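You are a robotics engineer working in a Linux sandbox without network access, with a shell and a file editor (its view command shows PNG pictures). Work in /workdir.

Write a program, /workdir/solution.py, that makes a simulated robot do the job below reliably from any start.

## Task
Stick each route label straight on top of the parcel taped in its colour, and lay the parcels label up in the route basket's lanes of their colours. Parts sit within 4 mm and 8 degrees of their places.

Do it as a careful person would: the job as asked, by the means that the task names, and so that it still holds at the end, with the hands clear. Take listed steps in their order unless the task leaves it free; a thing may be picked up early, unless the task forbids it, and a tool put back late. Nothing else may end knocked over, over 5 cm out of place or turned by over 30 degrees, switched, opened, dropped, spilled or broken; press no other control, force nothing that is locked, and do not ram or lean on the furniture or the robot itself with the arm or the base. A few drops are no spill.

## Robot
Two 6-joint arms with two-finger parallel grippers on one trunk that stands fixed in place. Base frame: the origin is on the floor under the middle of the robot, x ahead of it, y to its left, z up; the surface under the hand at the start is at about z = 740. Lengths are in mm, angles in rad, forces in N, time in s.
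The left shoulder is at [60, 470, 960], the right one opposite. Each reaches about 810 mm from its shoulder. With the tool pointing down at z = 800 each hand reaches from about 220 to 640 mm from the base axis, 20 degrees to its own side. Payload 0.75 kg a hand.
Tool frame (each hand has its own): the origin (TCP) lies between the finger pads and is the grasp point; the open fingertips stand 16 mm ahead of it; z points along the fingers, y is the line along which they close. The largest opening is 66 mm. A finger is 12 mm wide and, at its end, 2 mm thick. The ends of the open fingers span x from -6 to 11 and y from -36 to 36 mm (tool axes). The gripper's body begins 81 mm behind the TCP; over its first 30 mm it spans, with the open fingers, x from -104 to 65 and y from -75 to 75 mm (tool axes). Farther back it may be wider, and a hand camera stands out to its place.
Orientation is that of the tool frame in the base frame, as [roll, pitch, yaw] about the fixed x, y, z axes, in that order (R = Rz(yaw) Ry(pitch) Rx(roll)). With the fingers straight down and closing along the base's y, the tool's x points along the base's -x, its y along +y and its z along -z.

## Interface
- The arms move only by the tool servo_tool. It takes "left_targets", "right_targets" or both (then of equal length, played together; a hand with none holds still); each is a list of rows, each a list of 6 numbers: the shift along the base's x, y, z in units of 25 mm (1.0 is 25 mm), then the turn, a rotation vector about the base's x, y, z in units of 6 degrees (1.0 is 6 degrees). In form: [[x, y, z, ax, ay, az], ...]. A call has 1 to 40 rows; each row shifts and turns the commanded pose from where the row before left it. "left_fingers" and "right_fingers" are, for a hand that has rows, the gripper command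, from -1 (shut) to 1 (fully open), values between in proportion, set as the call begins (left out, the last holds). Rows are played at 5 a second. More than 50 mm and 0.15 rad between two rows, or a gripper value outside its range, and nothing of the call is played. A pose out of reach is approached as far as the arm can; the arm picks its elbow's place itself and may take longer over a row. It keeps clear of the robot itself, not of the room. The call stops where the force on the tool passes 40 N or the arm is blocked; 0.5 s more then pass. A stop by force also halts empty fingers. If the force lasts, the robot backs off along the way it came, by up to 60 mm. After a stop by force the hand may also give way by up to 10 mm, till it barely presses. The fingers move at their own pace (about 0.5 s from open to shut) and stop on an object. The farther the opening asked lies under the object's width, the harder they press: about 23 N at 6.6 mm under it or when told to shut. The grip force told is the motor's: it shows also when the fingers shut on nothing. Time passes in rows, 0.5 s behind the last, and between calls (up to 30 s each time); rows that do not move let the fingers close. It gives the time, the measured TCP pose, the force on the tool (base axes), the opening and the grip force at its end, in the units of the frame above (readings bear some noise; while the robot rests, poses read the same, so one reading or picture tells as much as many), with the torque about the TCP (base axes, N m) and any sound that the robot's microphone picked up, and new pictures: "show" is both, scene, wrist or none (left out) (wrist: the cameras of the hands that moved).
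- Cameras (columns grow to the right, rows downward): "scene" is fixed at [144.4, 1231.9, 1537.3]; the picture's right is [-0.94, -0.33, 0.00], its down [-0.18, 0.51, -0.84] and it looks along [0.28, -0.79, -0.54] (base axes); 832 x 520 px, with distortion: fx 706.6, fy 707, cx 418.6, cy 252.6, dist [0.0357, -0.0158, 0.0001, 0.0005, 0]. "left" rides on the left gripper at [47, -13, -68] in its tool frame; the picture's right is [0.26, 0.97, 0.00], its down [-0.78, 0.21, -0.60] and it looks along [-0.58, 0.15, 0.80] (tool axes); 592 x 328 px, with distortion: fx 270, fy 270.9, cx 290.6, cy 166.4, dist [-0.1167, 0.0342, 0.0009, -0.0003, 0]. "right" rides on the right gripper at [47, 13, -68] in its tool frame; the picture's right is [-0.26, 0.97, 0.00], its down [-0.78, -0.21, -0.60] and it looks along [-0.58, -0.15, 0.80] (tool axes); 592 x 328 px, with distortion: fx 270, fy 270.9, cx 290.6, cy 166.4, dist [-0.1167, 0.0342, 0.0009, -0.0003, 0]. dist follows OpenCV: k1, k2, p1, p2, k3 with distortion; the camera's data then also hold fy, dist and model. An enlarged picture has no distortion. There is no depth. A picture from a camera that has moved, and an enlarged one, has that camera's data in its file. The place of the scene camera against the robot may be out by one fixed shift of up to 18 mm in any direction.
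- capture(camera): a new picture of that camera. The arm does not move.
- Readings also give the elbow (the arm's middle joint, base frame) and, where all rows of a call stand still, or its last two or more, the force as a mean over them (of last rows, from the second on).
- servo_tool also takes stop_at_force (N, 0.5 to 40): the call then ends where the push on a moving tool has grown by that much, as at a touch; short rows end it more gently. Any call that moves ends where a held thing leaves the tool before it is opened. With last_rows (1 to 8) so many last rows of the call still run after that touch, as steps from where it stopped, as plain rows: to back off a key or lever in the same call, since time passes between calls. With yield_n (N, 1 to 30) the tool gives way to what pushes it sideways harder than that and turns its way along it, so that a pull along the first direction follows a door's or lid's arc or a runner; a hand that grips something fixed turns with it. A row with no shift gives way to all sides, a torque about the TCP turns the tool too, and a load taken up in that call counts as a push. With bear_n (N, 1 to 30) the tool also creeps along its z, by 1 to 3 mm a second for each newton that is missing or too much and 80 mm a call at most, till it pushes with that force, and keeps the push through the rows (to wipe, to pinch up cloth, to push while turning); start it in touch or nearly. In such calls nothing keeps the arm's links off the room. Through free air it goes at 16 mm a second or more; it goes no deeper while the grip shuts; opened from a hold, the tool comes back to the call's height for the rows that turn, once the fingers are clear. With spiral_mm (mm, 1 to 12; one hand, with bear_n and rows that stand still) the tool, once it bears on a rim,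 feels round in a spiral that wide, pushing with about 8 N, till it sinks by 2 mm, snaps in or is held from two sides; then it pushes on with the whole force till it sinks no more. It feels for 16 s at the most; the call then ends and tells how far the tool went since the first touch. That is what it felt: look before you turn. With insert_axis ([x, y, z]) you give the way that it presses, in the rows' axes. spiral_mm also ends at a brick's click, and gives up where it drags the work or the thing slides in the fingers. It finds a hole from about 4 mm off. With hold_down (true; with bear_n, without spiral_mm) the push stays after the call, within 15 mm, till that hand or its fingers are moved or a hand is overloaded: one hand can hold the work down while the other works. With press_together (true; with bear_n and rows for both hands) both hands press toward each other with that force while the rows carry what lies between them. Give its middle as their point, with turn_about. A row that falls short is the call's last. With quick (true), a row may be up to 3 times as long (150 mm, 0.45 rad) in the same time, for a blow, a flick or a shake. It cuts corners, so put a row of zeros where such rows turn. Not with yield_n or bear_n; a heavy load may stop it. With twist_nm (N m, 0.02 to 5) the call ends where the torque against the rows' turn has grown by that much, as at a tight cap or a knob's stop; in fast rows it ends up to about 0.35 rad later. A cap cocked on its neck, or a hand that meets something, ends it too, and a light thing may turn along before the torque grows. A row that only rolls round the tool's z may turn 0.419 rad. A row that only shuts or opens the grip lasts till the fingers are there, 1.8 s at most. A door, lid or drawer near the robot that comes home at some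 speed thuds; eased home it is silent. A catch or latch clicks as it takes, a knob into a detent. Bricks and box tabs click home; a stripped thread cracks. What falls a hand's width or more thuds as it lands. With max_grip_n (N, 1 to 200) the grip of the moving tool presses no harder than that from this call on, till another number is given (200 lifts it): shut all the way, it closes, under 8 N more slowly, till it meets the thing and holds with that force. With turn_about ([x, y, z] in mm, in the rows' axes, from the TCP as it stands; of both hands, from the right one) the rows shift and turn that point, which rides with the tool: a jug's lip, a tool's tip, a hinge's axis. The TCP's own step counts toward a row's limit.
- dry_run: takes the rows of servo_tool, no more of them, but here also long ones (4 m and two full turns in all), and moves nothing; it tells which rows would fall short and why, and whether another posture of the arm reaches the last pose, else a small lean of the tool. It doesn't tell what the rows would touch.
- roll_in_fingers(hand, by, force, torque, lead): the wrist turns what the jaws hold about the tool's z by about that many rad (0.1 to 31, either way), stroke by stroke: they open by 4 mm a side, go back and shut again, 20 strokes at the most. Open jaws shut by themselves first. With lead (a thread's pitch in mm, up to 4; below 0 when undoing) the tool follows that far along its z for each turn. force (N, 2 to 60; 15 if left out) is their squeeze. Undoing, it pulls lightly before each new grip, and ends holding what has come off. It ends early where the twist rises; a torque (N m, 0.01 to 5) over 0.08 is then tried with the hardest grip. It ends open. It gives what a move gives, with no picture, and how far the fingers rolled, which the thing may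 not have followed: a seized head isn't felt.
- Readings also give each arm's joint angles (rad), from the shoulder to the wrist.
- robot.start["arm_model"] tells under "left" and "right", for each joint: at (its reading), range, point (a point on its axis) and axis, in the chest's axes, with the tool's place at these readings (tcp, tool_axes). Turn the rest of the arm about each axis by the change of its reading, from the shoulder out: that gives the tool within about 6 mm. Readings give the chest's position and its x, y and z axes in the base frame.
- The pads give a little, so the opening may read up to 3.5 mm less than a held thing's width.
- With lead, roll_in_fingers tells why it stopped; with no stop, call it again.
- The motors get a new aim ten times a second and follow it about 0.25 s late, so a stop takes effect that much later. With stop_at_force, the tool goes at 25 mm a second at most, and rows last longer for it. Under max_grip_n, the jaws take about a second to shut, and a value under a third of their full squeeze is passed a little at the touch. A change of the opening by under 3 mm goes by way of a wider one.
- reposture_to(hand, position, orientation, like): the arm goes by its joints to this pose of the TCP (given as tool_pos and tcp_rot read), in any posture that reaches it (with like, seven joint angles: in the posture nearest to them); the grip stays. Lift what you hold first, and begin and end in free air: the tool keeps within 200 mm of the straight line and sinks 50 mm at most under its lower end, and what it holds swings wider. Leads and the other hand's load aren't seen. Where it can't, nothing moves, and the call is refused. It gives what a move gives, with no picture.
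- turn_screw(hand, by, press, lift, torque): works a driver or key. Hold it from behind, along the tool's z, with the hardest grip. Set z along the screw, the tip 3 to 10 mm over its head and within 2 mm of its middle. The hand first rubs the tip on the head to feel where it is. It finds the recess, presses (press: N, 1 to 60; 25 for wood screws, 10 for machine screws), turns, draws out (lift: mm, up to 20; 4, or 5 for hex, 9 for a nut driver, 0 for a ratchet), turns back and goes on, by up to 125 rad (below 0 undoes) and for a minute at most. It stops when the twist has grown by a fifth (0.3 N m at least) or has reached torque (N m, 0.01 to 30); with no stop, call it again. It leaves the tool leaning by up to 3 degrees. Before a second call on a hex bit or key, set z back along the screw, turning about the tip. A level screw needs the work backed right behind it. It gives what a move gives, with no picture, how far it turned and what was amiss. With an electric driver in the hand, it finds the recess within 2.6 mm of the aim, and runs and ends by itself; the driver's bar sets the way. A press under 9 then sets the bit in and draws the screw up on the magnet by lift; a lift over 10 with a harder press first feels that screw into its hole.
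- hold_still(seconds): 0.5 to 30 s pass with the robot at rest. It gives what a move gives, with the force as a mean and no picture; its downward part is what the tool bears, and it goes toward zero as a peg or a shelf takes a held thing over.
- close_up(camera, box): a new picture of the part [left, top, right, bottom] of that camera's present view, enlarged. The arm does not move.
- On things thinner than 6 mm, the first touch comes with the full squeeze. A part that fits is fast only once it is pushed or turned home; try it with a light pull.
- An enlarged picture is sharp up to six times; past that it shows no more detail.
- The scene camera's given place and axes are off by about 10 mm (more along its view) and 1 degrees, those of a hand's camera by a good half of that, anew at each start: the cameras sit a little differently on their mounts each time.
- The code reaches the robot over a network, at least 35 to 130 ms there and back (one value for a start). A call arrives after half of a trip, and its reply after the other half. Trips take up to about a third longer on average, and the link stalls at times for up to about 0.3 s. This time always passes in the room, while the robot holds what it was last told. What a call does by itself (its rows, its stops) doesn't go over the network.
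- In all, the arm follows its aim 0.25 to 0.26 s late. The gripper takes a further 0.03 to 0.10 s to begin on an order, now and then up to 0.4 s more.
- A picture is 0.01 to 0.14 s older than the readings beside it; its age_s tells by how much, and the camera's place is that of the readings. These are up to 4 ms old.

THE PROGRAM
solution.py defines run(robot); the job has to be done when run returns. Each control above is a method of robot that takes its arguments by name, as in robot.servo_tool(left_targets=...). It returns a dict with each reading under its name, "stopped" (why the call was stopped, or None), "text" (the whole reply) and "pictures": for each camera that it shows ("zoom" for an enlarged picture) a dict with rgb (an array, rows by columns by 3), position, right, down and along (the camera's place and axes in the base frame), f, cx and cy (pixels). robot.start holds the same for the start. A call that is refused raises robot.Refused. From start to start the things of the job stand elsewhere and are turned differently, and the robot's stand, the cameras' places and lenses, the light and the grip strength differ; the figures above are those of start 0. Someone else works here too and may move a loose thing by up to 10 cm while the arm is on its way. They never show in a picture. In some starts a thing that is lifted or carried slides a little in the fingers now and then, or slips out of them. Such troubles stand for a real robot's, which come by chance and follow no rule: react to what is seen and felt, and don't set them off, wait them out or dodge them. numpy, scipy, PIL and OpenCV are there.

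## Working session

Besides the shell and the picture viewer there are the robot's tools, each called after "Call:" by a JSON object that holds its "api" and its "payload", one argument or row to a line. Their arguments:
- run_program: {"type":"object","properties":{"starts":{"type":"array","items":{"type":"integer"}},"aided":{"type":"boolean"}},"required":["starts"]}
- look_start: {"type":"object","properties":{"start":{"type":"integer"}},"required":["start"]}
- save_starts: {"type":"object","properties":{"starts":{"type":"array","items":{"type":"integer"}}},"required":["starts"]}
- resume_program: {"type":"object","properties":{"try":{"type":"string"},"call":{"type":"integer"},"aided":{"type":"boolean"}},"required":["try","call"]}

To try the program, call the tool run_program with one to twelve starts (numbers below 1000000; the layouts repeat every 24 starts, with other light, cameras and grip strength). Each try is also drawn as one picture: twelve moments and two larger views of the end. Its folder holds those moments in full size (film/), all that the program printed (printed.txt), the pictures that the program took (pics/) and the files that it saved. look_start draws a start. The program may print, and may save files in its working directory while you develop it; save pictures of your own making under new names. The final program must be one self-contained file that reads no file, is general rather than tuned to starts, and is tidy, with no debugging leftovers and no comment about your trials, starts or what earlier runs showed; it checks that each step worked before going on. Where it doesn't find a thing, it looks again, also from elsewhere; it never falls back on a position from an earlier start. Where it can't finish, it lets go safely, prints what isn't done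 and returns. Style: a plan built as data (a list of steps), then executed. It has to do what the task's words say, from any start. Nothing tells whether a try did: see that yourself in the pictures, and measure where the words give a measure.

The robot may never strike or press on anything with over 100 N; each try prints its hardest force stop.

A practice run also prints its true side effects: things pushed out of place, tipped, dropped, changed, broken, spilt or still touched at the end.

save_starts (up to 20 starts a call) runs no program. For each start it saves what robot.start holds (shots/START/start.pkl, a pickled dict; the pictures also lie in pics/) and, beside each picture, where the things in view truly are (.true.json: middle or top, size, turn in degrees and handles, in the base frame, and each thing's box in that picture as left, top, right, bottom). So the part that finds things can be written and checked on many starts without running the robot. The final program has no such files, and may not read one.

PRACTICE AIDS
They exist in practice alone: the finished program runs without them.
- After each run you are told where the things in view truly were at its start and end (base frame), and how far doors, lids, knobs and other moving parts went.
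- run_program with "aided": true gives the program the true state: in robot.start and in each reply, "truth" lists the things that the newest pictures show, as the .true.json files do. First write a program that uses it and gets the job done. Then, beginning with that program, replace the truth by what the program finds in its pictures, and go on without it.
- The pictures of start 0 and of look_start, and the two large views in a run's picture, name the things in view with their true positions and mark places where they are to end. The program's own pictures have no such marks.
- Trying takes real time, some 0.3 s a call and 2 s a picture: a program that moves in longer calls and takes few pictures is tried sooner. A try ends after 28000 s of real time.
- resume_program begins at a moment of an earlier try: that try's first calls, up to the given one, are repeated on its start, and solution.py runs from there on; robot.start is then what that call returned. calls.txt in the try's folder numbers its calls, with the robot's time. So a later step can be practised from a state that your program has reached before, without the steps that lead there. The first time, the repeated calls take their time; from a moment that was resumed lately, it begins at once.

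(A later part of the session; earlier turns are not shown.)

View /workdir/tmp/scenes0.png

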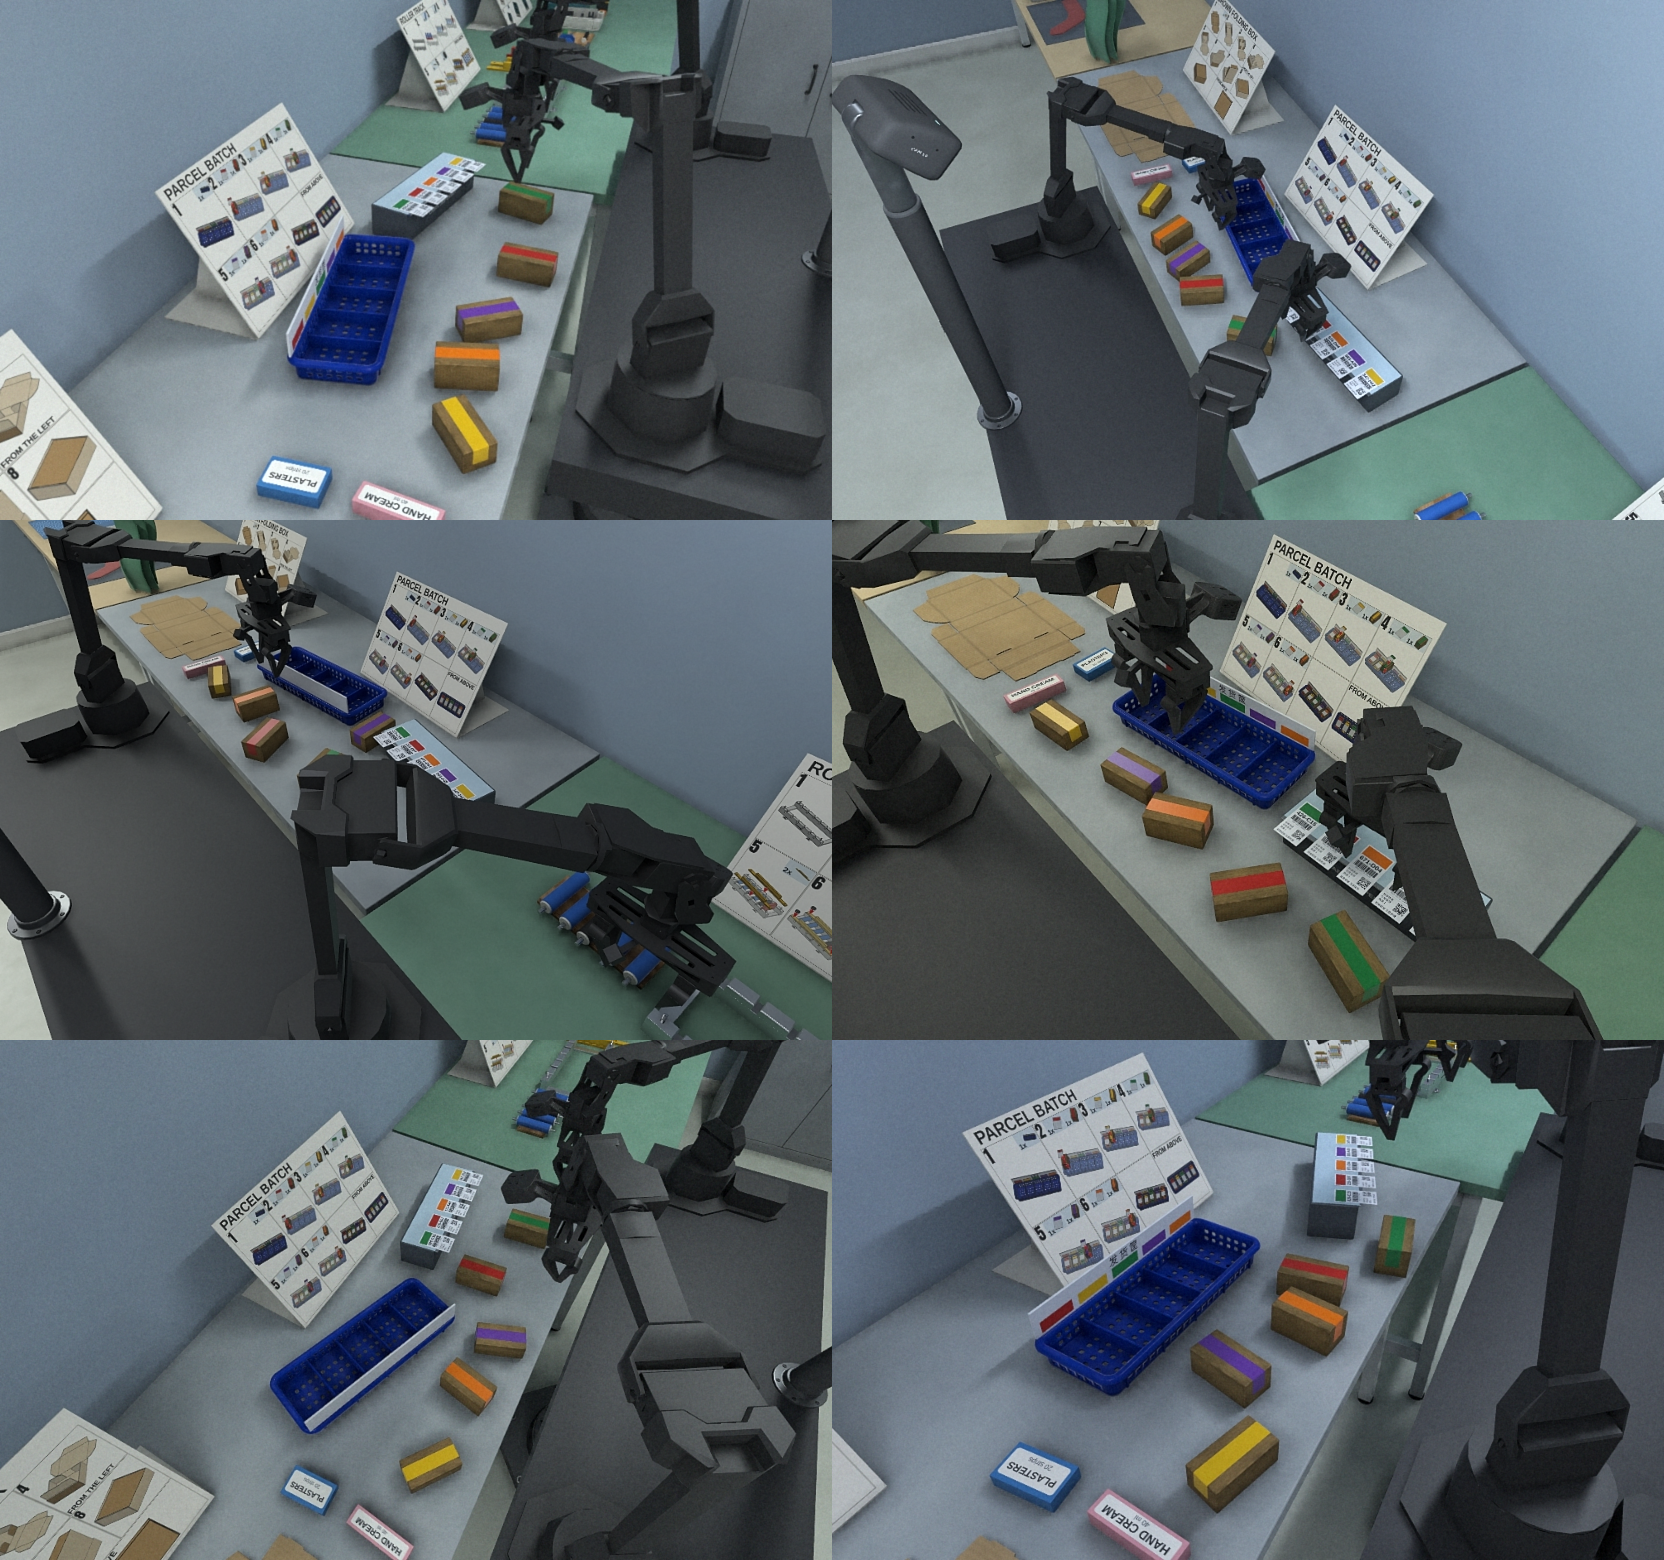

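```bash
cd /workdir; python3 -c "
import json,pickle,numpy as np
for s in range(24):
    th={}
    for c in ['scene','left','right']:
        for t in json.load(open(f'shots/{s}/pics/000_{c}.true.json'))['things']: th[t['name']]=t
    d=pickle.load(open(f'shots/{s}/start.pkl','rb'))
    f=lambda n:('%d,%d,%d'%(th[n]['centre'][0],th[n]['centre'][1],th[n]['yaw']) if n in th else '-')
    print(s,'B',f('route basket'),'D',f('label dispenser'),'|',' '.join(c[0]+':'+f(c+'-taped parcel') for c in ['red','yellow','green','purple','orange']),'| Lf',f('leaflet'),'|R',d['right_tool_pos'][:2],'L',d['left_tool_pos'][:2], ''.join(n[0] for n in sorted([n for n in th if n.endswith('route label')],key=lambda n:-th[n]['centre'][1])), th['route basket']['foot_top_z'])
"
```

```text
0 B 578,290,-79 D 582,-115,-102 | r:313,69,88 y:311,530,43 g:366,-174,-104 p:341,264,124 o:344,396,-75 | Lf - |R [335.6, -108.7] L [332.7, 119.3] gropy [740.0, 834.0]
1 B 527,318,-96 D 535,-124,-82 | r:314,186,-110 y:323,559,-48 g:367,1,-130 p:320,295,-70 o:316,402,-70 | Lf 788,239,-86 |R [373.3, -186.4] L [367.2, 199.9] gropy [740.0, 834.0]
2 B 561,411,99 D - | r:320,277,-62 y:350,611,-23 g:358,72,112 p:542,134,-83 o:375,434,85 | Lf - |R [348.0, -688.0] L [319.7, 151.2] gropy [740.0, 834.0]
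3 B 527,320,-82 D 507,-94,-87 | r:344,17,-123 y:336,549,6 g:367,-155,-17 p:361,333,-168 o:353,196,-150 | Lf - |R [389.2, -147.6] L [322.6, 146.1] gropy [740.0, 834.0]
4 B 559,297,71 D 603,-128,-82 | r:427,-5,95 y:330,439,143 g:379,-200,-84 p:318,137,-69 o:335,269,-102 | Lf - |R [324.7, -138.3] L [261.1, 125.1] gropy [740.0, 834.0]
5 B 611,295,-93 D 499,-170,-69 | r:413,140,-81 y:355,507,163 g:323,-21,13 p:435,376,76 o:377,236,-97 | Lf - |R [311.8, -166.6] L [338.2, 102.4] gropy [740.0, 834.0]
6 B 506,315,-94 D 555,-124,-107 | r:340,108,-167 y:332,514,-164 g:386,-29,-32 p:317,234,-120 o:324,378,71 | Lf - |R [275.7, -87.4] L [368.8, 197.8] gropy [740.0, 834.0]
7 B 559,351,-87 D 538,-113,-94 | r:373,199,-81 y:346,433,-93 g:374,-55,-119 p:391,315,-73 o:349,85,91 | Lf - |R [264.7, -117.4] L [264.7, 118.5] gropy [740.0, 834.0]
8 B 571,201,-95 D 571,-225,-92 | r:392,76,-72 y:407,449,22 g:427,-85,-9 p:397,183,-89 o:324,268,-93 | Lf - |R [361.4, -208.6] L [277.1, 83.8] gropy [740.0, 834.0]
9 B 608,366,-107 D 532,-86,-107 | r:383,-20,3 y:425,574,-6 g:346,166,31 p:420,307,11 o:387,431,-107 | Lf - |R [334.5, -113.0] L [262.0, 123.3] gropy [740.0, 834.0]
10 B 550,348,82 D 582,-89,-100 | r:318,-60,-84 y:354,481,-56 g:335,53,-174 p:341,185,-10 o:315,304,-91 | Lf 801,179,-87 |R [330.2, -124.0] L [394.2, 220.4] gropy [740.0, 834.0]
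11 B 573,210,92 D 618,-171,-73 | r:387,-98,92 y:362,463,-41 g:393,28,84 p:404,190,-90 o:356,284,-74 | Lf - |R [307.7, -175.0] L [335.1, 113.1] gropy [740.0, 834.0]
12 B 530,306,91 D 527,-94,-94 | r:315,132,-62 y:278,445,-84 g:343,-44,-96 p:358,236,-93 o:358,346,-71 | Lf - |R [331.8, -120.6] L [327.3, 135.1] gropy [740.0, 834.0]
13 B 570,196,-90 D 588,-192,-88 | r:363,70,151 y:453,484,-87 g:369,-257,115 p:341,229,-80 o:365,317,85 | Lf - |R [352.3, -224.3] L [345.3, 70.0] gropy [740.0, 834.0]
14 B 613,279,-106 D 556,-164,-110 | r:356,-99,153 y:343,132,-75 g:359,27,-109 p:384,239,-113 o:390,387,-64 | Lf - |R [262.5, -121.2] L [318.8, 153.0] gropy [740.0, 834.0]
15 B 621,358,-105 D 506,-49,-99 | r:387,197,-15 y:456,637,73 g:380,20,-169 p:322,489,-176 o:407,412,-5 | Lf - |R [278.2, -76.4] L [310.1, 171.1] gropy [740.0, 834.0]
16 B 624,400,83 D 581,-142,-84 | r:398,101,10 y:435,582,107 g:696,107,179 p:344,269,52 o:359,397,66 | Lf - |R [269.5, -104.2] L [322.9, 144.1] gropy [740.0, 834.0]
17 B 562,254,75 D 597,-171,-81 | r:381,-59,169 y:300,491,20 g:472,-94,171 p:338,212,-62 o:339,345,-91 | Lf - |R [311.5, -167.8] L [327.3, 134.4] gropy [740.0, 834.0]
18 B 535,256,-92 D 527,-178,-89 | r:343,90,-116 y:302,404,-11 g:334,-63,-58 p:315,274,-98 o:399,423,-179 | Lf - |R [260.4, -126.0] L [329.5, 127.8] gropy [740.0, 834.0]
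19 B 542,330,-88 D - | r:336,165,-80 y:317,507,-166 g:326,-106,57 p:353,30,-110 o:361,318,-143 | Lf - |R [335.7, -706.0] L [403.7, 228.0] gropy [740.0, 834.0]
20 B 557,294,-95 D 438,-109,-84 | r:328,131,-79 y:359,487,156 g:314,17,178 p:349,226,-104 o:345,360,-100 | Lf - |R [272.4, -96.9] L [326.2, 136.9] gropy [740.0, 834.0]
21 B 520,339,-94 D 545,-106,-76 | r:325,201,-88 y:372,532,-8 g:354,16,-165 p:345,300,-77 o:357,387,-91 | Lf - |R [373.7, -184.7] L [307.6, 175.6] gropy [740.0, 834.0]
22 B 642,219,-91 D 579,-195,-91 | r:374,74,-60 y:478,417,10 g:426,-100,-145 p:406,226,65 o:356,337,-77 | Lf - |R [315.7, -159.5] L [400.7, 114.7] gropy [740.0, 834.0]
23 B 543,270,-84 D 552,-128,-86 | r:409,-49,-98 y:386,549,-174 g:288,102,169 p:387,214,4 o:350,350,-106 | Lf - |R [315.5, -159.9] L [328.2, 131.4] gropy [740.0, 834.0]
```

View /workdir/tmp/scenes2.png

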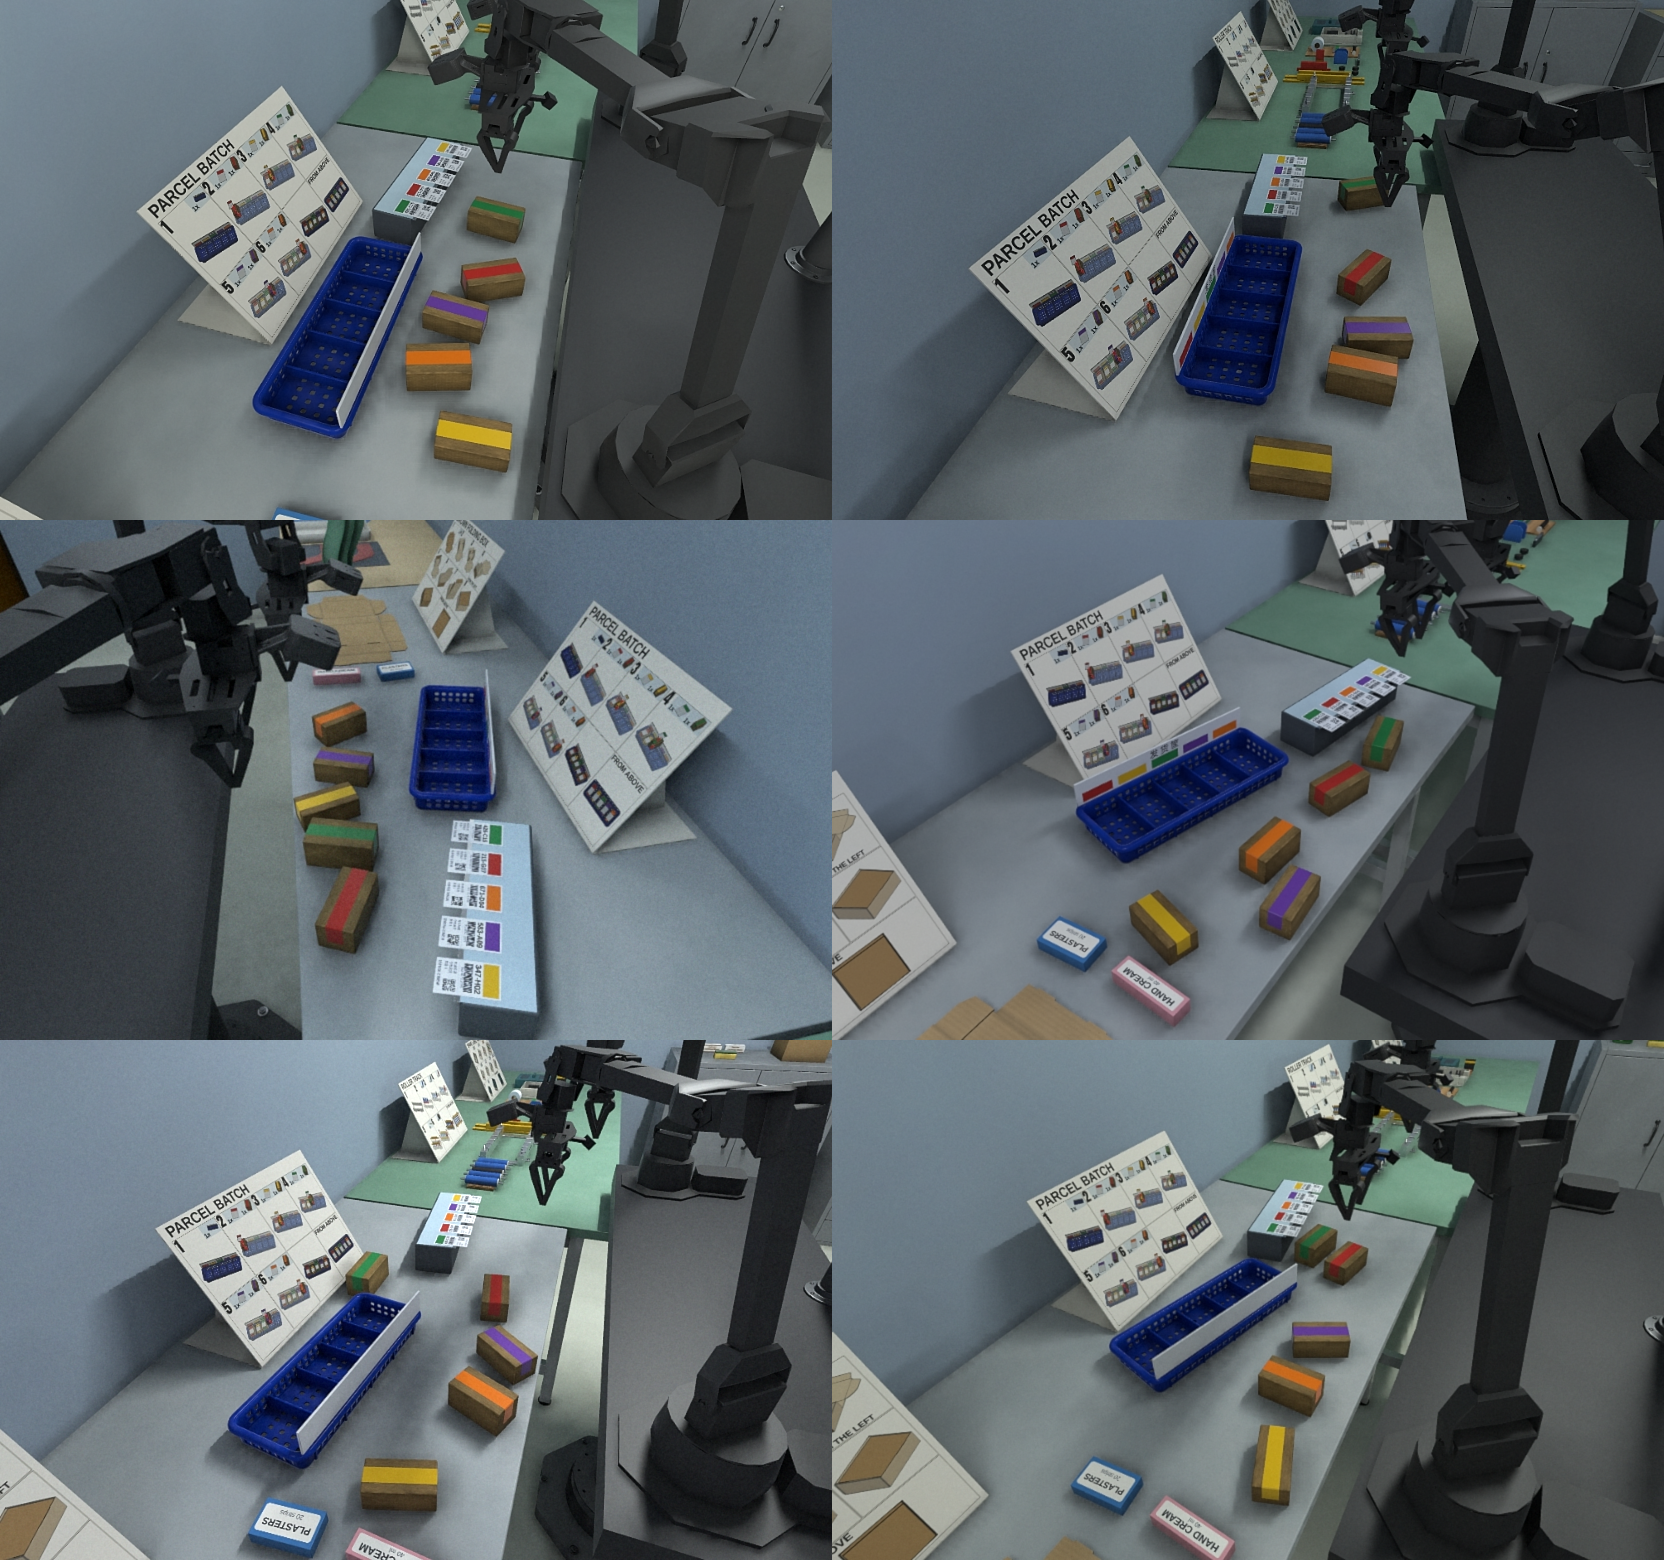

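```bash
cd /workdir; cat > solution.py <<'EOF'
import numpy as np
def run(robot):
    print(robot.start.keys())
    print(robot.start.get('truth'))
    r=robot.close_up(camera='scene',box=[370,0,620,240])
    print(r['text']); print({k:v for k,v in r['pictures']['zoom'].items() if k!='rgb'}, r['pictures']['zoom']['rgb'].shape)
    robot.close_up(camera='scene',box=[400,20,520,130])
    robot.close_up(camera='scene',box=[370,110,520,220])
    robot.close_up(camera='scene',box=[460,130,600,240])
    robot.close_up(camera='scene',box=[270,150,500,300])
    robot.close_up(camera='scene',box=[430,280,610,420])
    r=robot.servo_tool(right_targets=[[0.5,0,0,0,0,0]]*4,show='wrist')
    print(r['text'])
    for i in range(3):
        r=robot.servo_tool(right_targets=[[0,0,0,0,0,0]]*2)
        print(r['right_tool_pos'],r['right_tcp_rot'],r['time'])
    for i in range(6):
        r=robot.servo_tool(right_targets=[[0,0,0.04,0,0,0]])
        print(r['right_tool_pos'],r['right_tcp_rot'],r['time'])
    r=robot.dry_run(right_targets=[[0,0,-4,0,0,0],[0,0,0,0,-15,0]])
    print(r)
EOF
```

```text
(no output)
```

Call:
{"api": "run_program", "payload": {
  "starts": [3],
  "aided": true
}}

```text
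start 3: the program ran to its end; ended at 9 s after 17 calls; force stops 0; side effects: none; picture: runs/004_start3/film.png
truly, at the start (base frame, mm): route basket middle [527.0, 320.0, 787.0], turned -82.0 degrees; red-taped parcel middle [344.0, 17.0, 765.0], turned -123.0 degrees; red route label middle [469.0, -34.0, 815.0], turned -87.0 degrees; yellow-taped parcel middle [336.0, 549.0, 761.0], turned 6.0 degrees; yellow route label middle [477.0, -217.0, 815.0], turned -87.0 degrees; green-taped parcel middle [367.0, -155.0, 768.0], turned -17.0 degrees; green route label middle [466.0, 27.0, 815.0], turned -87.0 degrees; purple-taped parcel middle [361.0, 333.0, 763.0], turned -168.0 degrees; purple route label middle [474.0, -156.0, 815.0], turned -87.0 degrees; orange-taped parcel middle [353.0, 196.0, 766.0], turned -150.0 degrees; orange route label middle [472.0, -95.0, 815.0], turned -87.0 degrees; label dispenser middle [507.0, -94.0, 777.0], turned -87.0 degrees
truly, at the end (base frame, mm): route basket middle [527.0, 320.0, 787.0], turned -82.0 degrees; red-taped parcel middle [344.0, 17.0, 765.0], turned -123.0 degrees; red route label middle [469.0, -34.0, 815.0], turned -87.0 degrees; yellow-taped parcel middle [336.0, 549.0, 761.0], turned 6.0 degrees; yellow route label middle [477.0, -217.0, 815.0], turned -87.0 degrees; green-taped parcel middle [367.0, -155.0, 768.0], turned -17.0 degrees; green route label middle [466.0, 27.0, 815.0], turned -87.0 degrees; purple-taped parcel middle [361.0, 333.0, 763.0], turned -168.0 degrees; purple route label middle [474.0, -156.0, 815.0], turned -87.0 degrees; orange-taped parcel middle [353.0, 196.0, 766.0], turned -150.0 degrees; orange route label middle [472.0, -95.0, 815.0],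 turned -87.0 degrees; label dispenser middle [507.0, -94.0, 777.0], turned -87.0 degrees; track roller middle [525.0, -535.0, 762.0], turned 90.0 degrees
, 0.0, 1.0]]
[436.7, -147.3, 966.9] [-3.131, -0.016, -3.138] 2.8
[436.8, -147.3, 967.0] [-3.131, -0.016, -3.138] 3.8
[436.9, -147.3, 967.0] [-3.131, -0.016, -3.138] 4.7
[436.8, -147.4, 967.1] [-3.129, -0.018, -3.138] 5.5
[437.5, -147.0, 968.9] [-3.131, -0.016, -3.138] 6.3
[437.5, -147.1, 968.9] [-3.131, -0.018, -3.138] 7.0
[437.5, -147.1, 970.6] [-3.131, -0.016, -3.138] 7.8
[437.5, -147.1, 971.0] [-3.131, -0.018, -3.138] 8.6
[437.5, -147.3, 971.5] [-3.129, -0.018, -3.14] 9.3
{'stopped': None, 'text': 'every row is in reach', 'every row is in reach': '', 'truth': [{'name': 'route basket', 'centre': [527.0, 320.0, 787.0], 'size': [400.0, 156.0, 94.0], 'yaw': -82.0, 'tilt': 0, 'foot_top_z': [740.0, 834.0]}, {'name': 'red-taped parcel', 'centre': [344.0, 17.0, 765.0], 'size': [56.0, 108.0, 50.0], 'yaw': -123.0, 'tilt': 0, 'foot_top_z': [740.0, 790.0]}, {'name': 'red route label', 'centre': [469.0, -34.0, 815.0], 'size': [46.0, 78.0, 0.0], 'yaw': -87.0, 'tilt': 0, 'foot_top_z': [815.0, 816.0]}, {'name': 'yellow-taped parcel', 'centre': [336.0, 549.0, 761.0], 'size': [54.0, 104.0, 42.0], 'yaw': 6.0, 'tilt': 0, 'foot_top_z': [740.0, 782.0]}, {'name': 'yellow route label', 'centre': [477.0, -217.0, 815.0], 'size': [46.0, 78.0, 0.0], 'yaw': -87.0, 'tilt': 0, 'foot_top_z': [815.0, 816.0]}, {'name': 'green-taped parcel', 'centre': [367.0, -155.0, 768.0], 'size': [57.0, 110.0, 56.0], 'yaw': -17.0, 'tilt': 0, 'foot_top_z': [740.0, 796.0]}, {'name': 'green route label', 'centre': [466.0, 27.0, 815.0], 'size': [46.0, 78.0, 0.0], 'yaw': -87.0, 'tilt': 0, 'foot_top_z': [815.0, 816.0]}, {'name': 'purple-taped parcel', 'centre': [361.0,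 333.0, 763.0], 'size': [55.0, 106.0, 46.0], 'yaw': -168.0, 'tilt': 0, 'foot_top_z': [740.0, 786.0]}, {'name': 'purple route label', 'centre': [474.0, -156.0, 815.0], 'size': [46.0, 78.0, 0.0], 'yaw': -87.0, 'tilt': 0, 'foot_top_z': [815.0, 816.0]}, {'name': 'orange-taped parcel', 'centre': [353.0, 196.0, 766.0], 'size': [56.0, 102.0, 53.0], 'yaw': -150.0, 'tilt': 0, 'foot_top_z': [740.0, 793.0]}, {'name': 'orange route label', 'centre': [472.0, -95.0, 815.0], 'size': [46.0, 78.0, 0.0], 'yaw': -87.0, 'tilt': 0, 'foot_top_z': [815.0, 816.0]}, {'name': 'label dispenser', 'centre': [507.0, -94.0, 777.0], 'size': [310.0, 98.0, 75.0], 'yaw': -87.0, 'tilt': 0, 'foot_top_z': [740.0, 815.0]}, {'name': 'track roller', 'centre': [525.0, -535.0, 762.0], 'size': [28.0, 28.0, 144.0], 'yaw': 90.0, 'tilt': 90, 'foot_top_z': [745.0, 778.0]}], 'pictures': {}}
```

```bash
cd /workdir/runs/004_start3; ls -R . | head -60; cat calls.txt; cut -c1-400 printed.txt | head -40
```

```text
.:
calls.txt
film
film.png
pics
printed.txt
solution.py

./film:
00_0s.png
01_0s.png
02_0s.png
03_6s.png
04_6s.png
05_6s.png
06_6s.png
07_6s.png
08_6s.png
09_9s.png
10_9s.png
11_9s.png

./pics:
000_left.json
000_left.png
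000_right.json
000_right.png
000_scene.json
000_scene.png
001_zoom.json
001_zoom.png
002_zoom.json
002_zoom.png
003_zoom.json
003_zoom.png
004_zoom.json
004_zoom.png
005_zoom.json
005_zoom.png
006_zoom.json
006_zoom.png
007_right.json
007_right.png
1 0.1 s close_up
2 0.2 s close_up
3 0.2 s close_up
4 0.3 s close_up
5 0.4 s close_up
6 0.5 s close_up
7 1.8 s servo_tool
8 2.8 s servo_tool
9 3.8 s servo_tool
10 4.7 s servo_tool
11 5.5 s servo_tool
12 6.3 s servo_tool
13 7.0 s servo_tool
14 7.8 s servo_tool
15 8.6 s servo_tool
16 9.3 s servo_tool
17 9.4 s dry_run
dict_keys(['stopped', 'text', 'time', 'left_tool_pos', 'left_tcp_rot', 'left_wrist_force', 'left_ft_torque', 'left_width', 'left_grip_force', 'left_joint angles', 'left_elbow', 'right_tool_pos', 'right_tcp_rot', 'right_wrist_force', 'right_ft_torque', 'right_width', 'right_grip_force', 'right_joint angles', 'right_elbow', 'chest position', 'chest axes', 'truth', 'pictures', 'arm_model'])
[{'name': 'route basket', 'centre': [527.0, 320.0, 787.0], 'size': [400.0, 156.0, 94.0], 'yaw': -82.0, 'tilt': 0, 'foot_top_z': [740.0, 834.0]}, {'name': 'red-taped parcel', 'centre': [344.0, 17.0, 765.0], 'size': [56.0, 108.0, 50.0], 'yaw': -123.0, 'tilt': 0, 'foot_top_z': [740.0, 790.0]}, {'name': 'red route label', 'centre': [469.0, -34.0, 815.0], 'size': [46.0, 78.0, 0.0], 'yaw': -87.0, 'tilt'
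2.17 times; it has an f, cx and cy of its own
{'position': array([  32.3, -336.9, 1530.8]), 'right': array([ 0.7443, -0.6679,  0.    ]), 'down': array([-0.4865, -0.5422, -0.685 ]), 'along': array([ 0.4575,  0.5099, -0.7285]), 'f': 1277.9, 'cx': 250.8, 'cy': 545.6, 'age_s': 0.05} (518, 832, 3)
time: 1.8
left_tool_pos: [323.4, 145.8, 1053.4]
left_tcp_rot: [3.126, -0.009, 3.138]
left_wrist_force: [1.5, -0.7, -0.3]
left_ft_torque: [0.02, 0.1, -0.05]
left_width: 66.0
left_grip_force: 0.0
left_joint angles: [0.89, 0.211, 0.0, 1.318, -0.002, 1.63, 0.885]
left_elbow: [136.1, 376.0, 1241.1]
right_tool_pos: [436.2, -147.9, 967.1]
right_tcp_rot: [-3.131, -0.016, -3.14]
right_wrist_force: [-7.8, -5.1, -2.5]
right_ft_torque: [-0.01, -0.08, -0.06]
right_width: 66.0
right_grip_force: 0.1
right_joint angles: [0.707, 0.518, 0.0, 1.134, 0.002, 1.51, 0.703]
right_elbow: [212.1, -339.9, 1191.0]
right joints allow a turn about the tool's z of: [2.269, -3.665]
chest position: [0.1, -0.2, 959.9]
chest axes: [[1.0, 0.0, 0.0], [0.0, 1.0, 0.0], [0.0, 0.0, 1.0]]
[436.7, -147.3, 966.9] [-3.131, -0.016, -3.138] 2.8
[436.8, -147.3, 967.0] [-3.131, -0.016, -3.138] 3.8
[436.9, -147.3, 967.0] [-3.131, -0.016, -3.138] 4.7
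[436.8, -147.4, 967.1] [-3.129, -0.018, -3.138] 5.5
[437.5, -147.0, 968.9] [-3.131, -0.016, -3.138] 6.3
[437.5, -147.1, 968.9] [-3.131, -0.018, -3.138] 7.0
[437.5, -147.1, 970.6] [-3.131, -0.016, -3.138] 7.8
[437.5, -147.1, 971.0] [-3.131, -0.018, -3.138] 8.6
[437.5, -147.3, 971.5] [-3.129, -0.018, -3.14] 9.3
{'stopped': None, 'text': 'every row is in reach', 'every row is in reach': '', 'truth': [{'name': 'route basket', 'centre': [527.0, 320.0, 787.0], 'size': [400.0, 156.0, 94.0], 'yaw': -82.0, 'tilt': 0, 'foot_top_z': [740.0, 834.0]}, {'name': 'red-taped parcel', 'centre': [344.0, 17.0, 765.0], 'size': [56.0, 108.0, 50.0], 'yaw': -123.0, 'tilt': 0, 'foot_top_z': [740.0, 790.0]}, {'name': 'red route
```

View /workdir/runs/004_start3/film.png

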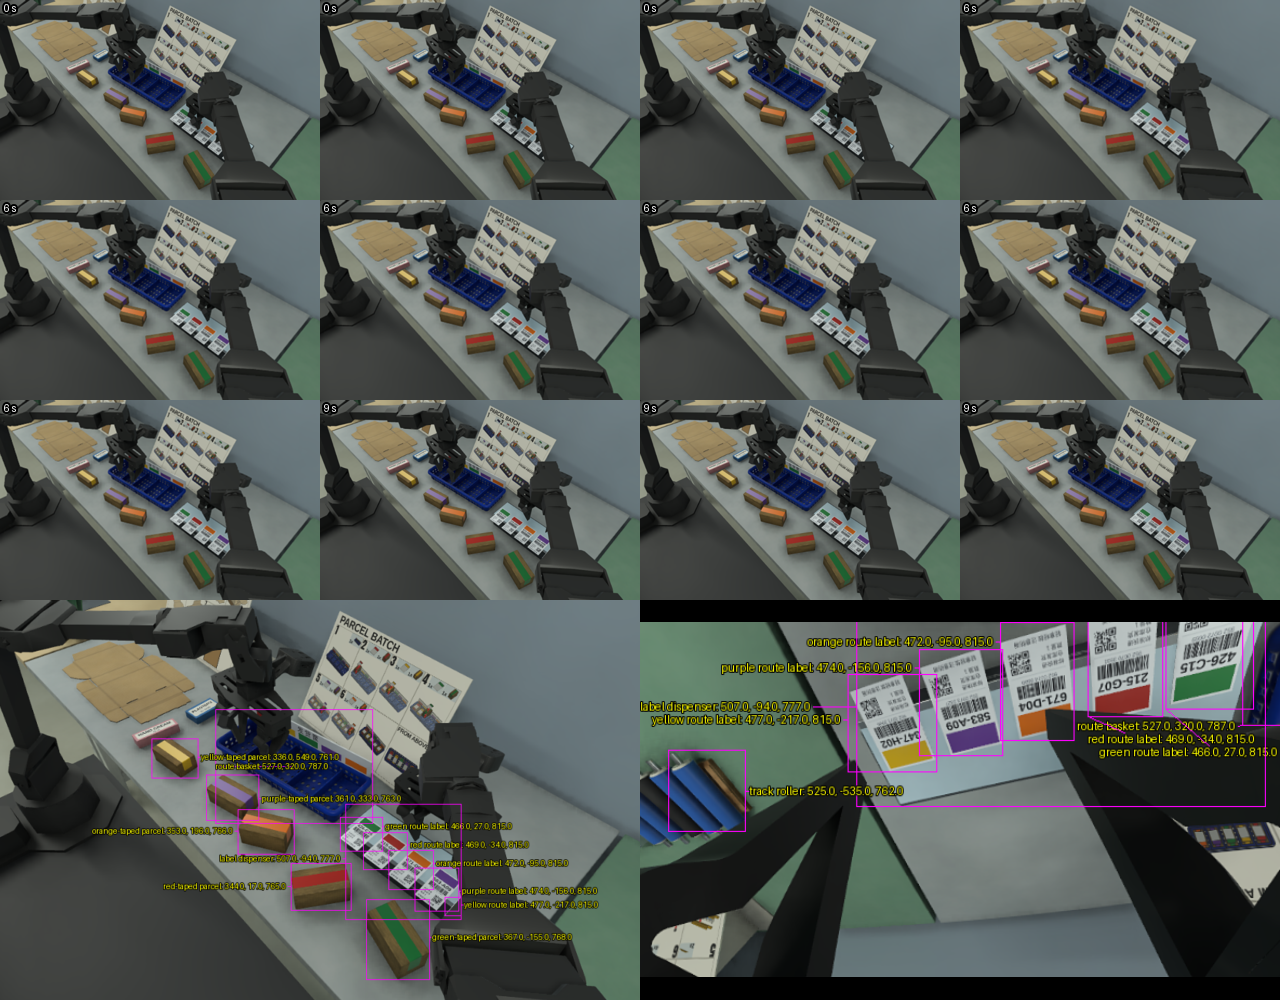

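```bash
cd /workdir/runs/004_start3/pics; python3 -c "
from PIL import Image
ims=[Image.open(f'00{i}_zoom.png') for i in (2,3,4,6)]
W=Image.new('RGB',(1664,1040))
for i,m in enumerate(ims): W.paste(m,((i%2)*832,(i//2)*520))
W.save('/workdir/tmp/z.png')"
```

```text
(no output)
```

View /workdir/tmp/z.png

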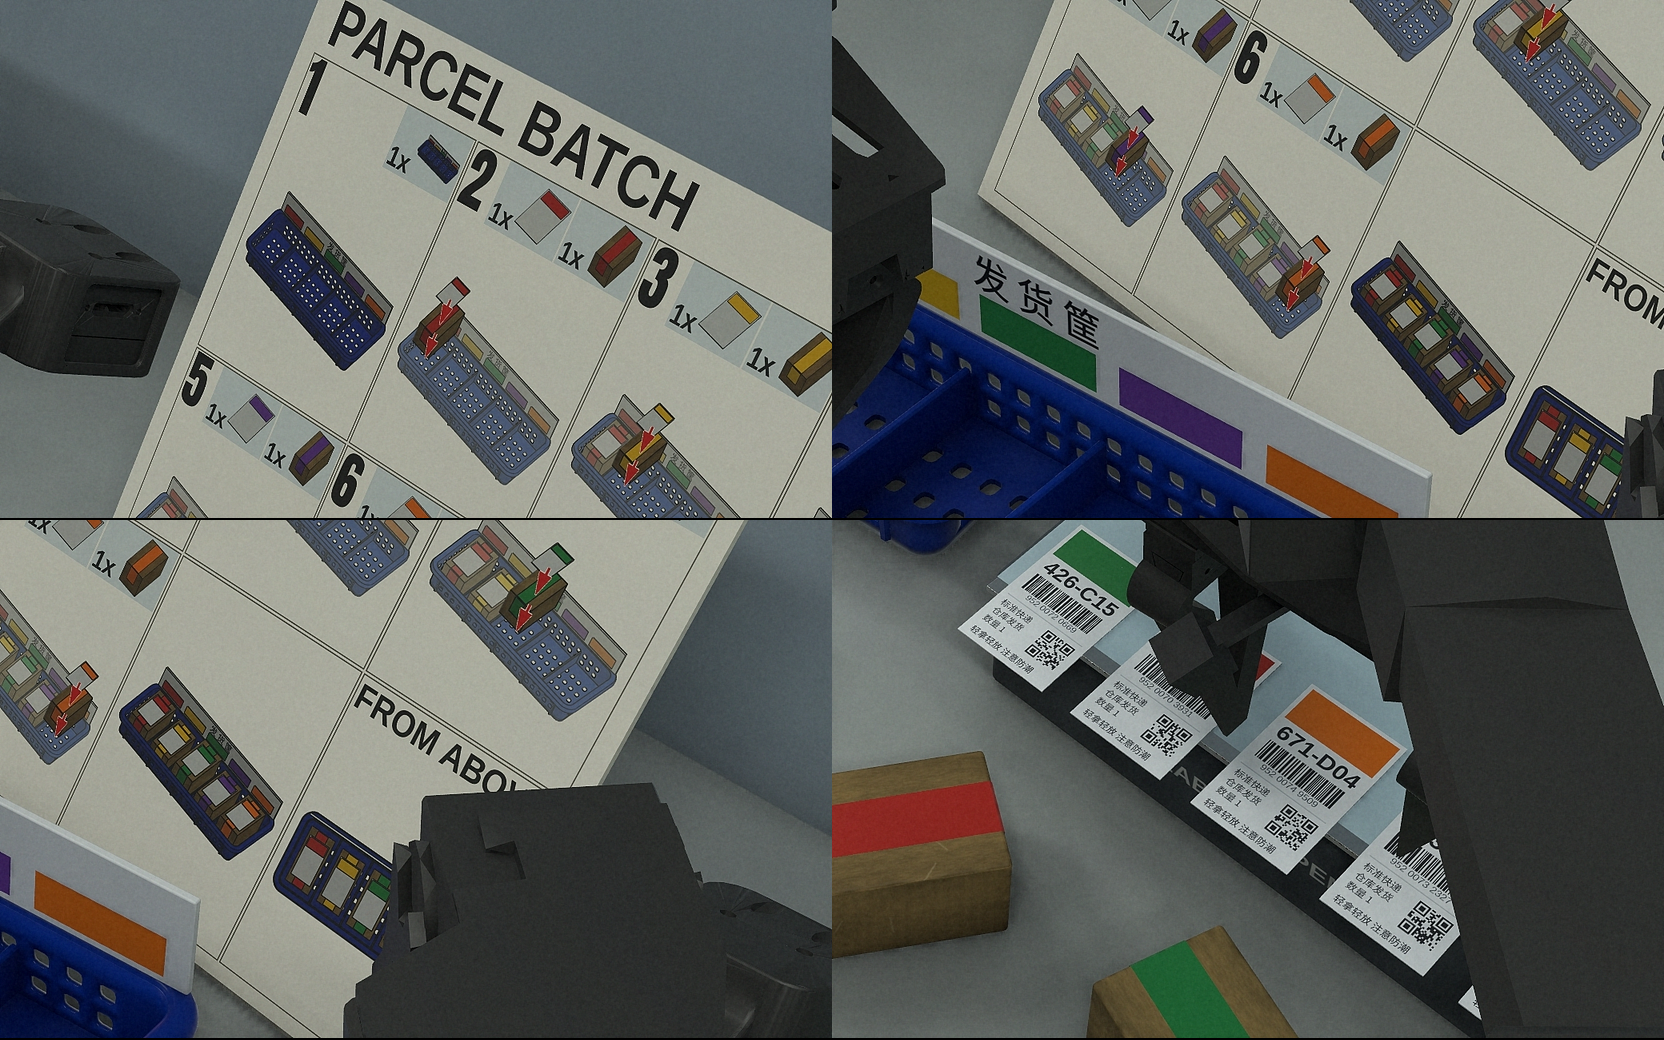

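```bash
mkdir -p /workdir/dev; cd /workdir/dev; cat > lib0.py <<'EOF'
import numpy as np, cv2, pickle
from scipy.spatial.transform import Rotation as Rot
def rv(v): return Rot.from_rotvec(np.asarray(v,float)).as_matrix()
def logr(R): return Rot.from_matrix(R).as_rotvec()
def unit(v): v=np.asarray(v,float); return v/np.linalg.norm(v)
def down(yaw=0.0, lean=0.0):
    "fingers down, closing across heading yaw (deg); lean>0 tips the fingers toward the heading"
    return rv([0,0,np.radians(yaw)])@rv([0,-np.radians(lean),0])@np.diag([-1.,1,-1])
def side(yaw,pitch,sign=1):
    "fingers point along heading yaw, pitch deg below level, closing up/down; sign=+1: tool y up"
    p=np.radians(pitch); z=np.array([np.cos(p),0,-np.sin(p)]); y=sign*np.array([np.sin(p),0,np.cos(p)])
    return rv([0,0,np.radians(yaw)])@np.column_stack([np.cross(y,z),y,z])
class Bot:
    def __init__(s,robot):
        s.r=robot; s.last=robot.start; s.log=[]
    def pose(s,h):
        return np.array(s.last[h+'_tool_pos'],float),Rot.from_euler('xyz',s.last[h+'_tcp_rot']).as_matrix()
    def servo(s,**k):
        r=s.r.servo_tool(**k); s.last=r
        if r['stopped']: print('STOP',r['stopped'])
        return r
    def go(s,h,p=None,R=None,step=40,rstep=0.12,grip=None,fix=0,**k):
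        p0,R0=s.pose(h)
        p=p0 if p is None else np.asarray(p,float); R=R0 if R is None else R
        d=p-p0; w=logr(R@R0.T)
        n=int(max(1,np.ceil(np.linalg.norm(d)/step),np.ceil(np.linalg.norm(w)/rstep)))
        row=list(d/n/25)+list(np.degrees(w)/n/6)
        if grip is not None: k[h+'_fingers']=grip
        while n>0:
            r=s.servo(**{h+'_targets':[row]*min(n,40)},**k); n-=40
            if r['stopped']: return r
        if fix: return s.go(h,p,R,fix=fix-1)
        return r
    def rel(s,h,d,w=(0,0,0),n=1,**k):
        row=list(np.asarray(d,float)/n/25)+list(np.asarray(w,float)/n/6)
        return s.servo(**{h+'_targets':[row]*n},**k)
    def grip(s,h,mm,n=3,**k):
        return s.servo(**{h+'_targets':[[0]*6]*n,h+'_fingers':float(np.clip(mm/33-1,-1,1))},**k)
    def cap(s,c,box=None):
        r=s.r.capture(camera=c) if box is None else s.r.close_up(camera=c,box=[int(b) for b in box])
        p=r['pictures'][c if box is None else 'zoom']
        s.log.append(dict(cam=c,box=box,pic=p,read={k:v for k,v in s.last.items() if k not in('pictures','text')},truth=r.get('truth')))
        s.truth=r.get('truth')
        return p
    def zoom_at(s,c,P,w=140):
        pic=s.r.start['pictures'][c]
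        u=proj(pic,P); h=w*pic['rgb'].shape[0]/pic['rgb'].shape[1]
        return s.cap(c,[u[0]-w/2,u[1]-h/2,u[0]+w/2,u[1]+h/2])
    def save(s): pickle.dump(s.log,open('log.pkl','wb'))
    def say(s,h,t=''):
        l=s.last; print(t,l['time'],l[h+'_tool_pos'],l[h+'_tcp_rot'],'F',l[h+'_wrist_force'],'w',l[h+'_width'],l[h+'_grip_force'])
def proj(pic,P):
    R=np.array([pic['right'],pic['down'],pic['along']]); c=(np.asarray(P,float)-pic['position'])@R.T
    x=c[...,0]/c[...,2]; y=c[...,1]/c[...,2]
    if 'dist' in pic:
        k1,k2,p1,p2,k3=pic['dist']; r2=x*x+y*y; g=1+k1*r2+k2*r2*r2
        x,y=x*g+2*p1*x*y+p2*(r2+2*x*x), y*g+p1*(r2+2*y*y)+2*p2*x*y
    return np.stack([pic['f']*x+pic['cx'],pic.get('fy',pic['f'])*y+pic['cy']],-1)
def thing(truth,n):
    for t in truth:
        if t['name']==n: return t
EOF
cat > kin.py <<'EOF'
import numpy as np,pickle
from lib0 import *
from scipy.optimize import least_squares
AM=pickle.load(open('/workdir/shots/0/start.pkl','rb'))['arm_model']
def fk(h,q,pts=False):
    m=AM[h]; R=np.eye(3); t=np.zeros(3); P=[]
    for i in range(7):
        a=np.array(m['axis'][i]); p=np.array(m['point'][i]); P.append(R@p+t+[0,0,960])
        if not a.any(): continue
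        Ri=rv(a*(q[i]-m['at'][i])); t=t+R@(p-Ri@p); R=R@Ri
    out=R@np.array(m['tcp'])+t+[0,0,960], R@np.array(m['tool_axes']).T
    return out+(P,) if pts else out
def ik(h,p,R,q0=None):
    m=AM[h]; idx=[0,1,3,4,5,6]; rg=np.array(m['range'])[idx]
    q0=np.array(m['at']) if q0 is None else q0
    def f(x):
        q=np.zeros(7); q[idx]=x; a,B=fk(h,q); return np.r_[a-p,200*logr(B@R.T)]
    s=least_squares(f,np.clip(q0[idx],rg[:,0]+1e-3,rg[:,1]-1e-3),bounds=(rg[:,0],rg[:,1]),max_nfev=60)
    q=np.zeros(7); q[idx]=s.x
    return q,np.linalg.norm(s.fun)
if __name__=='__main__':
    np.set_printoptions(precision=2,suppress=True)
    for h in ('left','right'):
        p,R,P=fk(h,np.zeros(7),True); print(h,p,R,np.array(P))
    for p,y in [((430,-95,815),3),((530,20,815),-12),((390,-80,815),21),((550,-260,815),8),((500,-346,815),0),((500,52,815),-17),((330,0,790),0),((330,100,790),20),((400,200,790),40)]:
        for pit in (20,30,45):
            print(p,y,pit,*ik('right',np.array(p),side(y,pit)))
EOF
python3 kin.py
cat > e1.py <<'EOF'
def run(robot):
    b=Bot(robot); T=robot.start['truth']
    B=thing(T,'route basket'); c=np.array(B['centre'])
    b.go('left',[c[0]+40,c[1],960],down(8,-20))
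    b.cap('left')
    for box in ([0,0,296,164],[296,0,592,164],[0,100,296,264],[296,100,592,264]): b.cap('left',box)
    b.go('left',[c[0]-30,c[1],900],down(8,0)); b.cap('left')
    b.go('left',[c[0]+60,c[1]-100,900],down(8,0)); b.cap('left')
    L=thing(T,'orange route label'); yaw=L['yaw']+90; u=np.array([np.cos(np.radians(yaw)),np.sin(np.radians(yaw)),0])
    edge=np.array(L['centre'])+[0,0,.5]-39*u
    R=side(yaw,35)
    b.go('right',edge-60*u+[0,0,130],R,fix=1); b.say('right'); b.cap('right'); b.cap('scene')
    b.go('right',edge-45*u+[0,0,40],R,fix=1,grip=0); b.say('right'); b.cap('right'); b.cap('scene')
    b.go('left',[430,120,930],down(-90,20)); b.say('left')
    b.go('left',[430,30,870],down(-90,30)); b.say('left'); b.cap('left'); b.cap('scene')
    b.save()
EOF
cat lib0.py e1.py > ../solution.py
```

```text
left [ 119.34  469.92 1759.73] [[ 1.  0. -0.]
 [-0.  1. -0.]
 [ 0.  0.  1.]] [[  60.    470.    912.  ]
 [  60.    470.    960.  ]
 [  60.    470.    960.  ]
 [ 119.5   469.99 1259.94]
 [ 119.45  469.95 1459.96]
 [ 119.43  470.04 1559.98]
 [ 119.44  469.97 1664.81]]
right [ 119.62 -469.94 1759.8 ] [[ 1. -0. -0.]
 [ 0.  1. -0.]
 [ 0. -0.  1.]] [[  60.   -470.    911.9 ]
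 [  60.   -470.    960.  ]
 [  60.   -470.    960.  ]
 [ 119.54 -470.   1260.04]
 [ 119.58 -469.96 1460.05]
 [ 119.6  -470.02 1560.05]
 [ 119.65 -470.02 1664.78]]
(430, -95, 815) 3 20 [ 1.11  0.76  0.    1.83  1.32 -1.    0.99] 2.781792087761311e-13
(430, -95, 815) 3 30 [ 1.08  0.68  0.    1.81  1.49 -0.84  0.81] 2.465713036320726e-13
(430, -95, 815) 3 45 [ 0.97  0.62  0.    1.63 -0.87  0.68  3.05] 34.84794589096515
(530, 20, 815) -12 20 [ 1.04  1.22  0.    0.59 -1.11  1.14  3.05] 50.2897266459865
(530, 20, 815) -12 30 [ 1.03  1.22  0.    0.57 -1.    1.13  3.05] 28.3724798110558
(530, 20, 815) -12 45 [ 1.    1.22  0.    0.52 -0.79  1.15  3.  ] 13.18933849724924
(390, -80, 815) 21 20 [ 1.12  0.68  0.    2.04  0.93 -0.94  1.21] 3.721592530086298e-12
(390, -80, 815) 21 30 [ 1.1   0.6   0.    2.02  1.08 -0.71  1.03] 7.0487218209488746e-12
(390, -80, 815) 21 45 [ 1.01  0.52  0.    1.83 -1.03  0.44  3.05] 28.15188428500207
(550, -260, 815) 8 20 [ 0.54  0.67  0.    2.05  0.52 -0.85  1.36] 9.501059901854133e-14
(550, -260, 815) 8 30 [ 0.53  0.6   0.    2.02  0.64 -0.58  1.22] 3.694250795678553e-13
(550, -260, 815) 8 45 [ 0.49  0.54  0.    1.84 -1.24  0.23  3.05] 15.615232524709366
(500, -346, 815) 0 20 [ 0.46  0.59  0.    2.33  0.5  -1.03  1.46] 2.4449966509915075e-13
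(500, -346, 815) 0 30 [ 0.43  0.49  0.    2.31  0.57 -0.74  1.36] 2.2457238310591557e-13
(500, -346, 815) 0 45 [ 0.39  0.39  0.    2.21  0.93 -0.34  0.95] 1.3803412500970905e-13
(500, 52, 815) -17 20 [ 1.11  1.22  0.    0.56 -1.08  1.22  3.05] 65.26162900767838
(500, 52, 815) -17 30 [ 1.09  1.22  0.    0.53 -0.96  1.21  3.05] 47.90143851334698
(500, 52, 815) -17 45 [ 1.06  1.22  0.    0.49 -0.77  1.22  3.05] 31.369594809000592
(330, 0, 790) 0 20 [ 1.4   0.96  0.    1.47  1.68 -1.2   0.8 ] 3.4400958596777007e-13
(330, 0, 790) 0 30 [ 1.3   0.98  0.    1.05 -0.88  1.21  3.05] 88.27021106299766
(330, 0, 790) 0 45 [ 1.24  0.84  0.    1.27 -0.71  1.    3.05] 53.48881935203244
(330, 100, 790) 20 20 [ 1.38  1.22  0.    0.71 -1.14  1.07  3.05] 68.11206693126202
(330, 100, 790) 20 30 [ 1.34  1.09  0.    0.91 -1.02  0.94  3.05] 46.847881498118994
(330, 100, 790) 20 45 [ 1.31  0.98  0.    1.08 -0.88  0.82  3.05] 8.637190547688467
(400, 200, 790) 40 20 [ 1.22  1.22  0.    0.83  1.41 -0.46  0.37] 16.068240588131452
(400, 200, 790) 40 30 [ 1.21  1.22  0.    0.73 -1.17  0.45  2.97] 14.671105845557015
(400, 200, 790) 40 45 [ 1.18  1.22  0.    0.61 -0.56  0.6   2.38] 25.878714592099268
```

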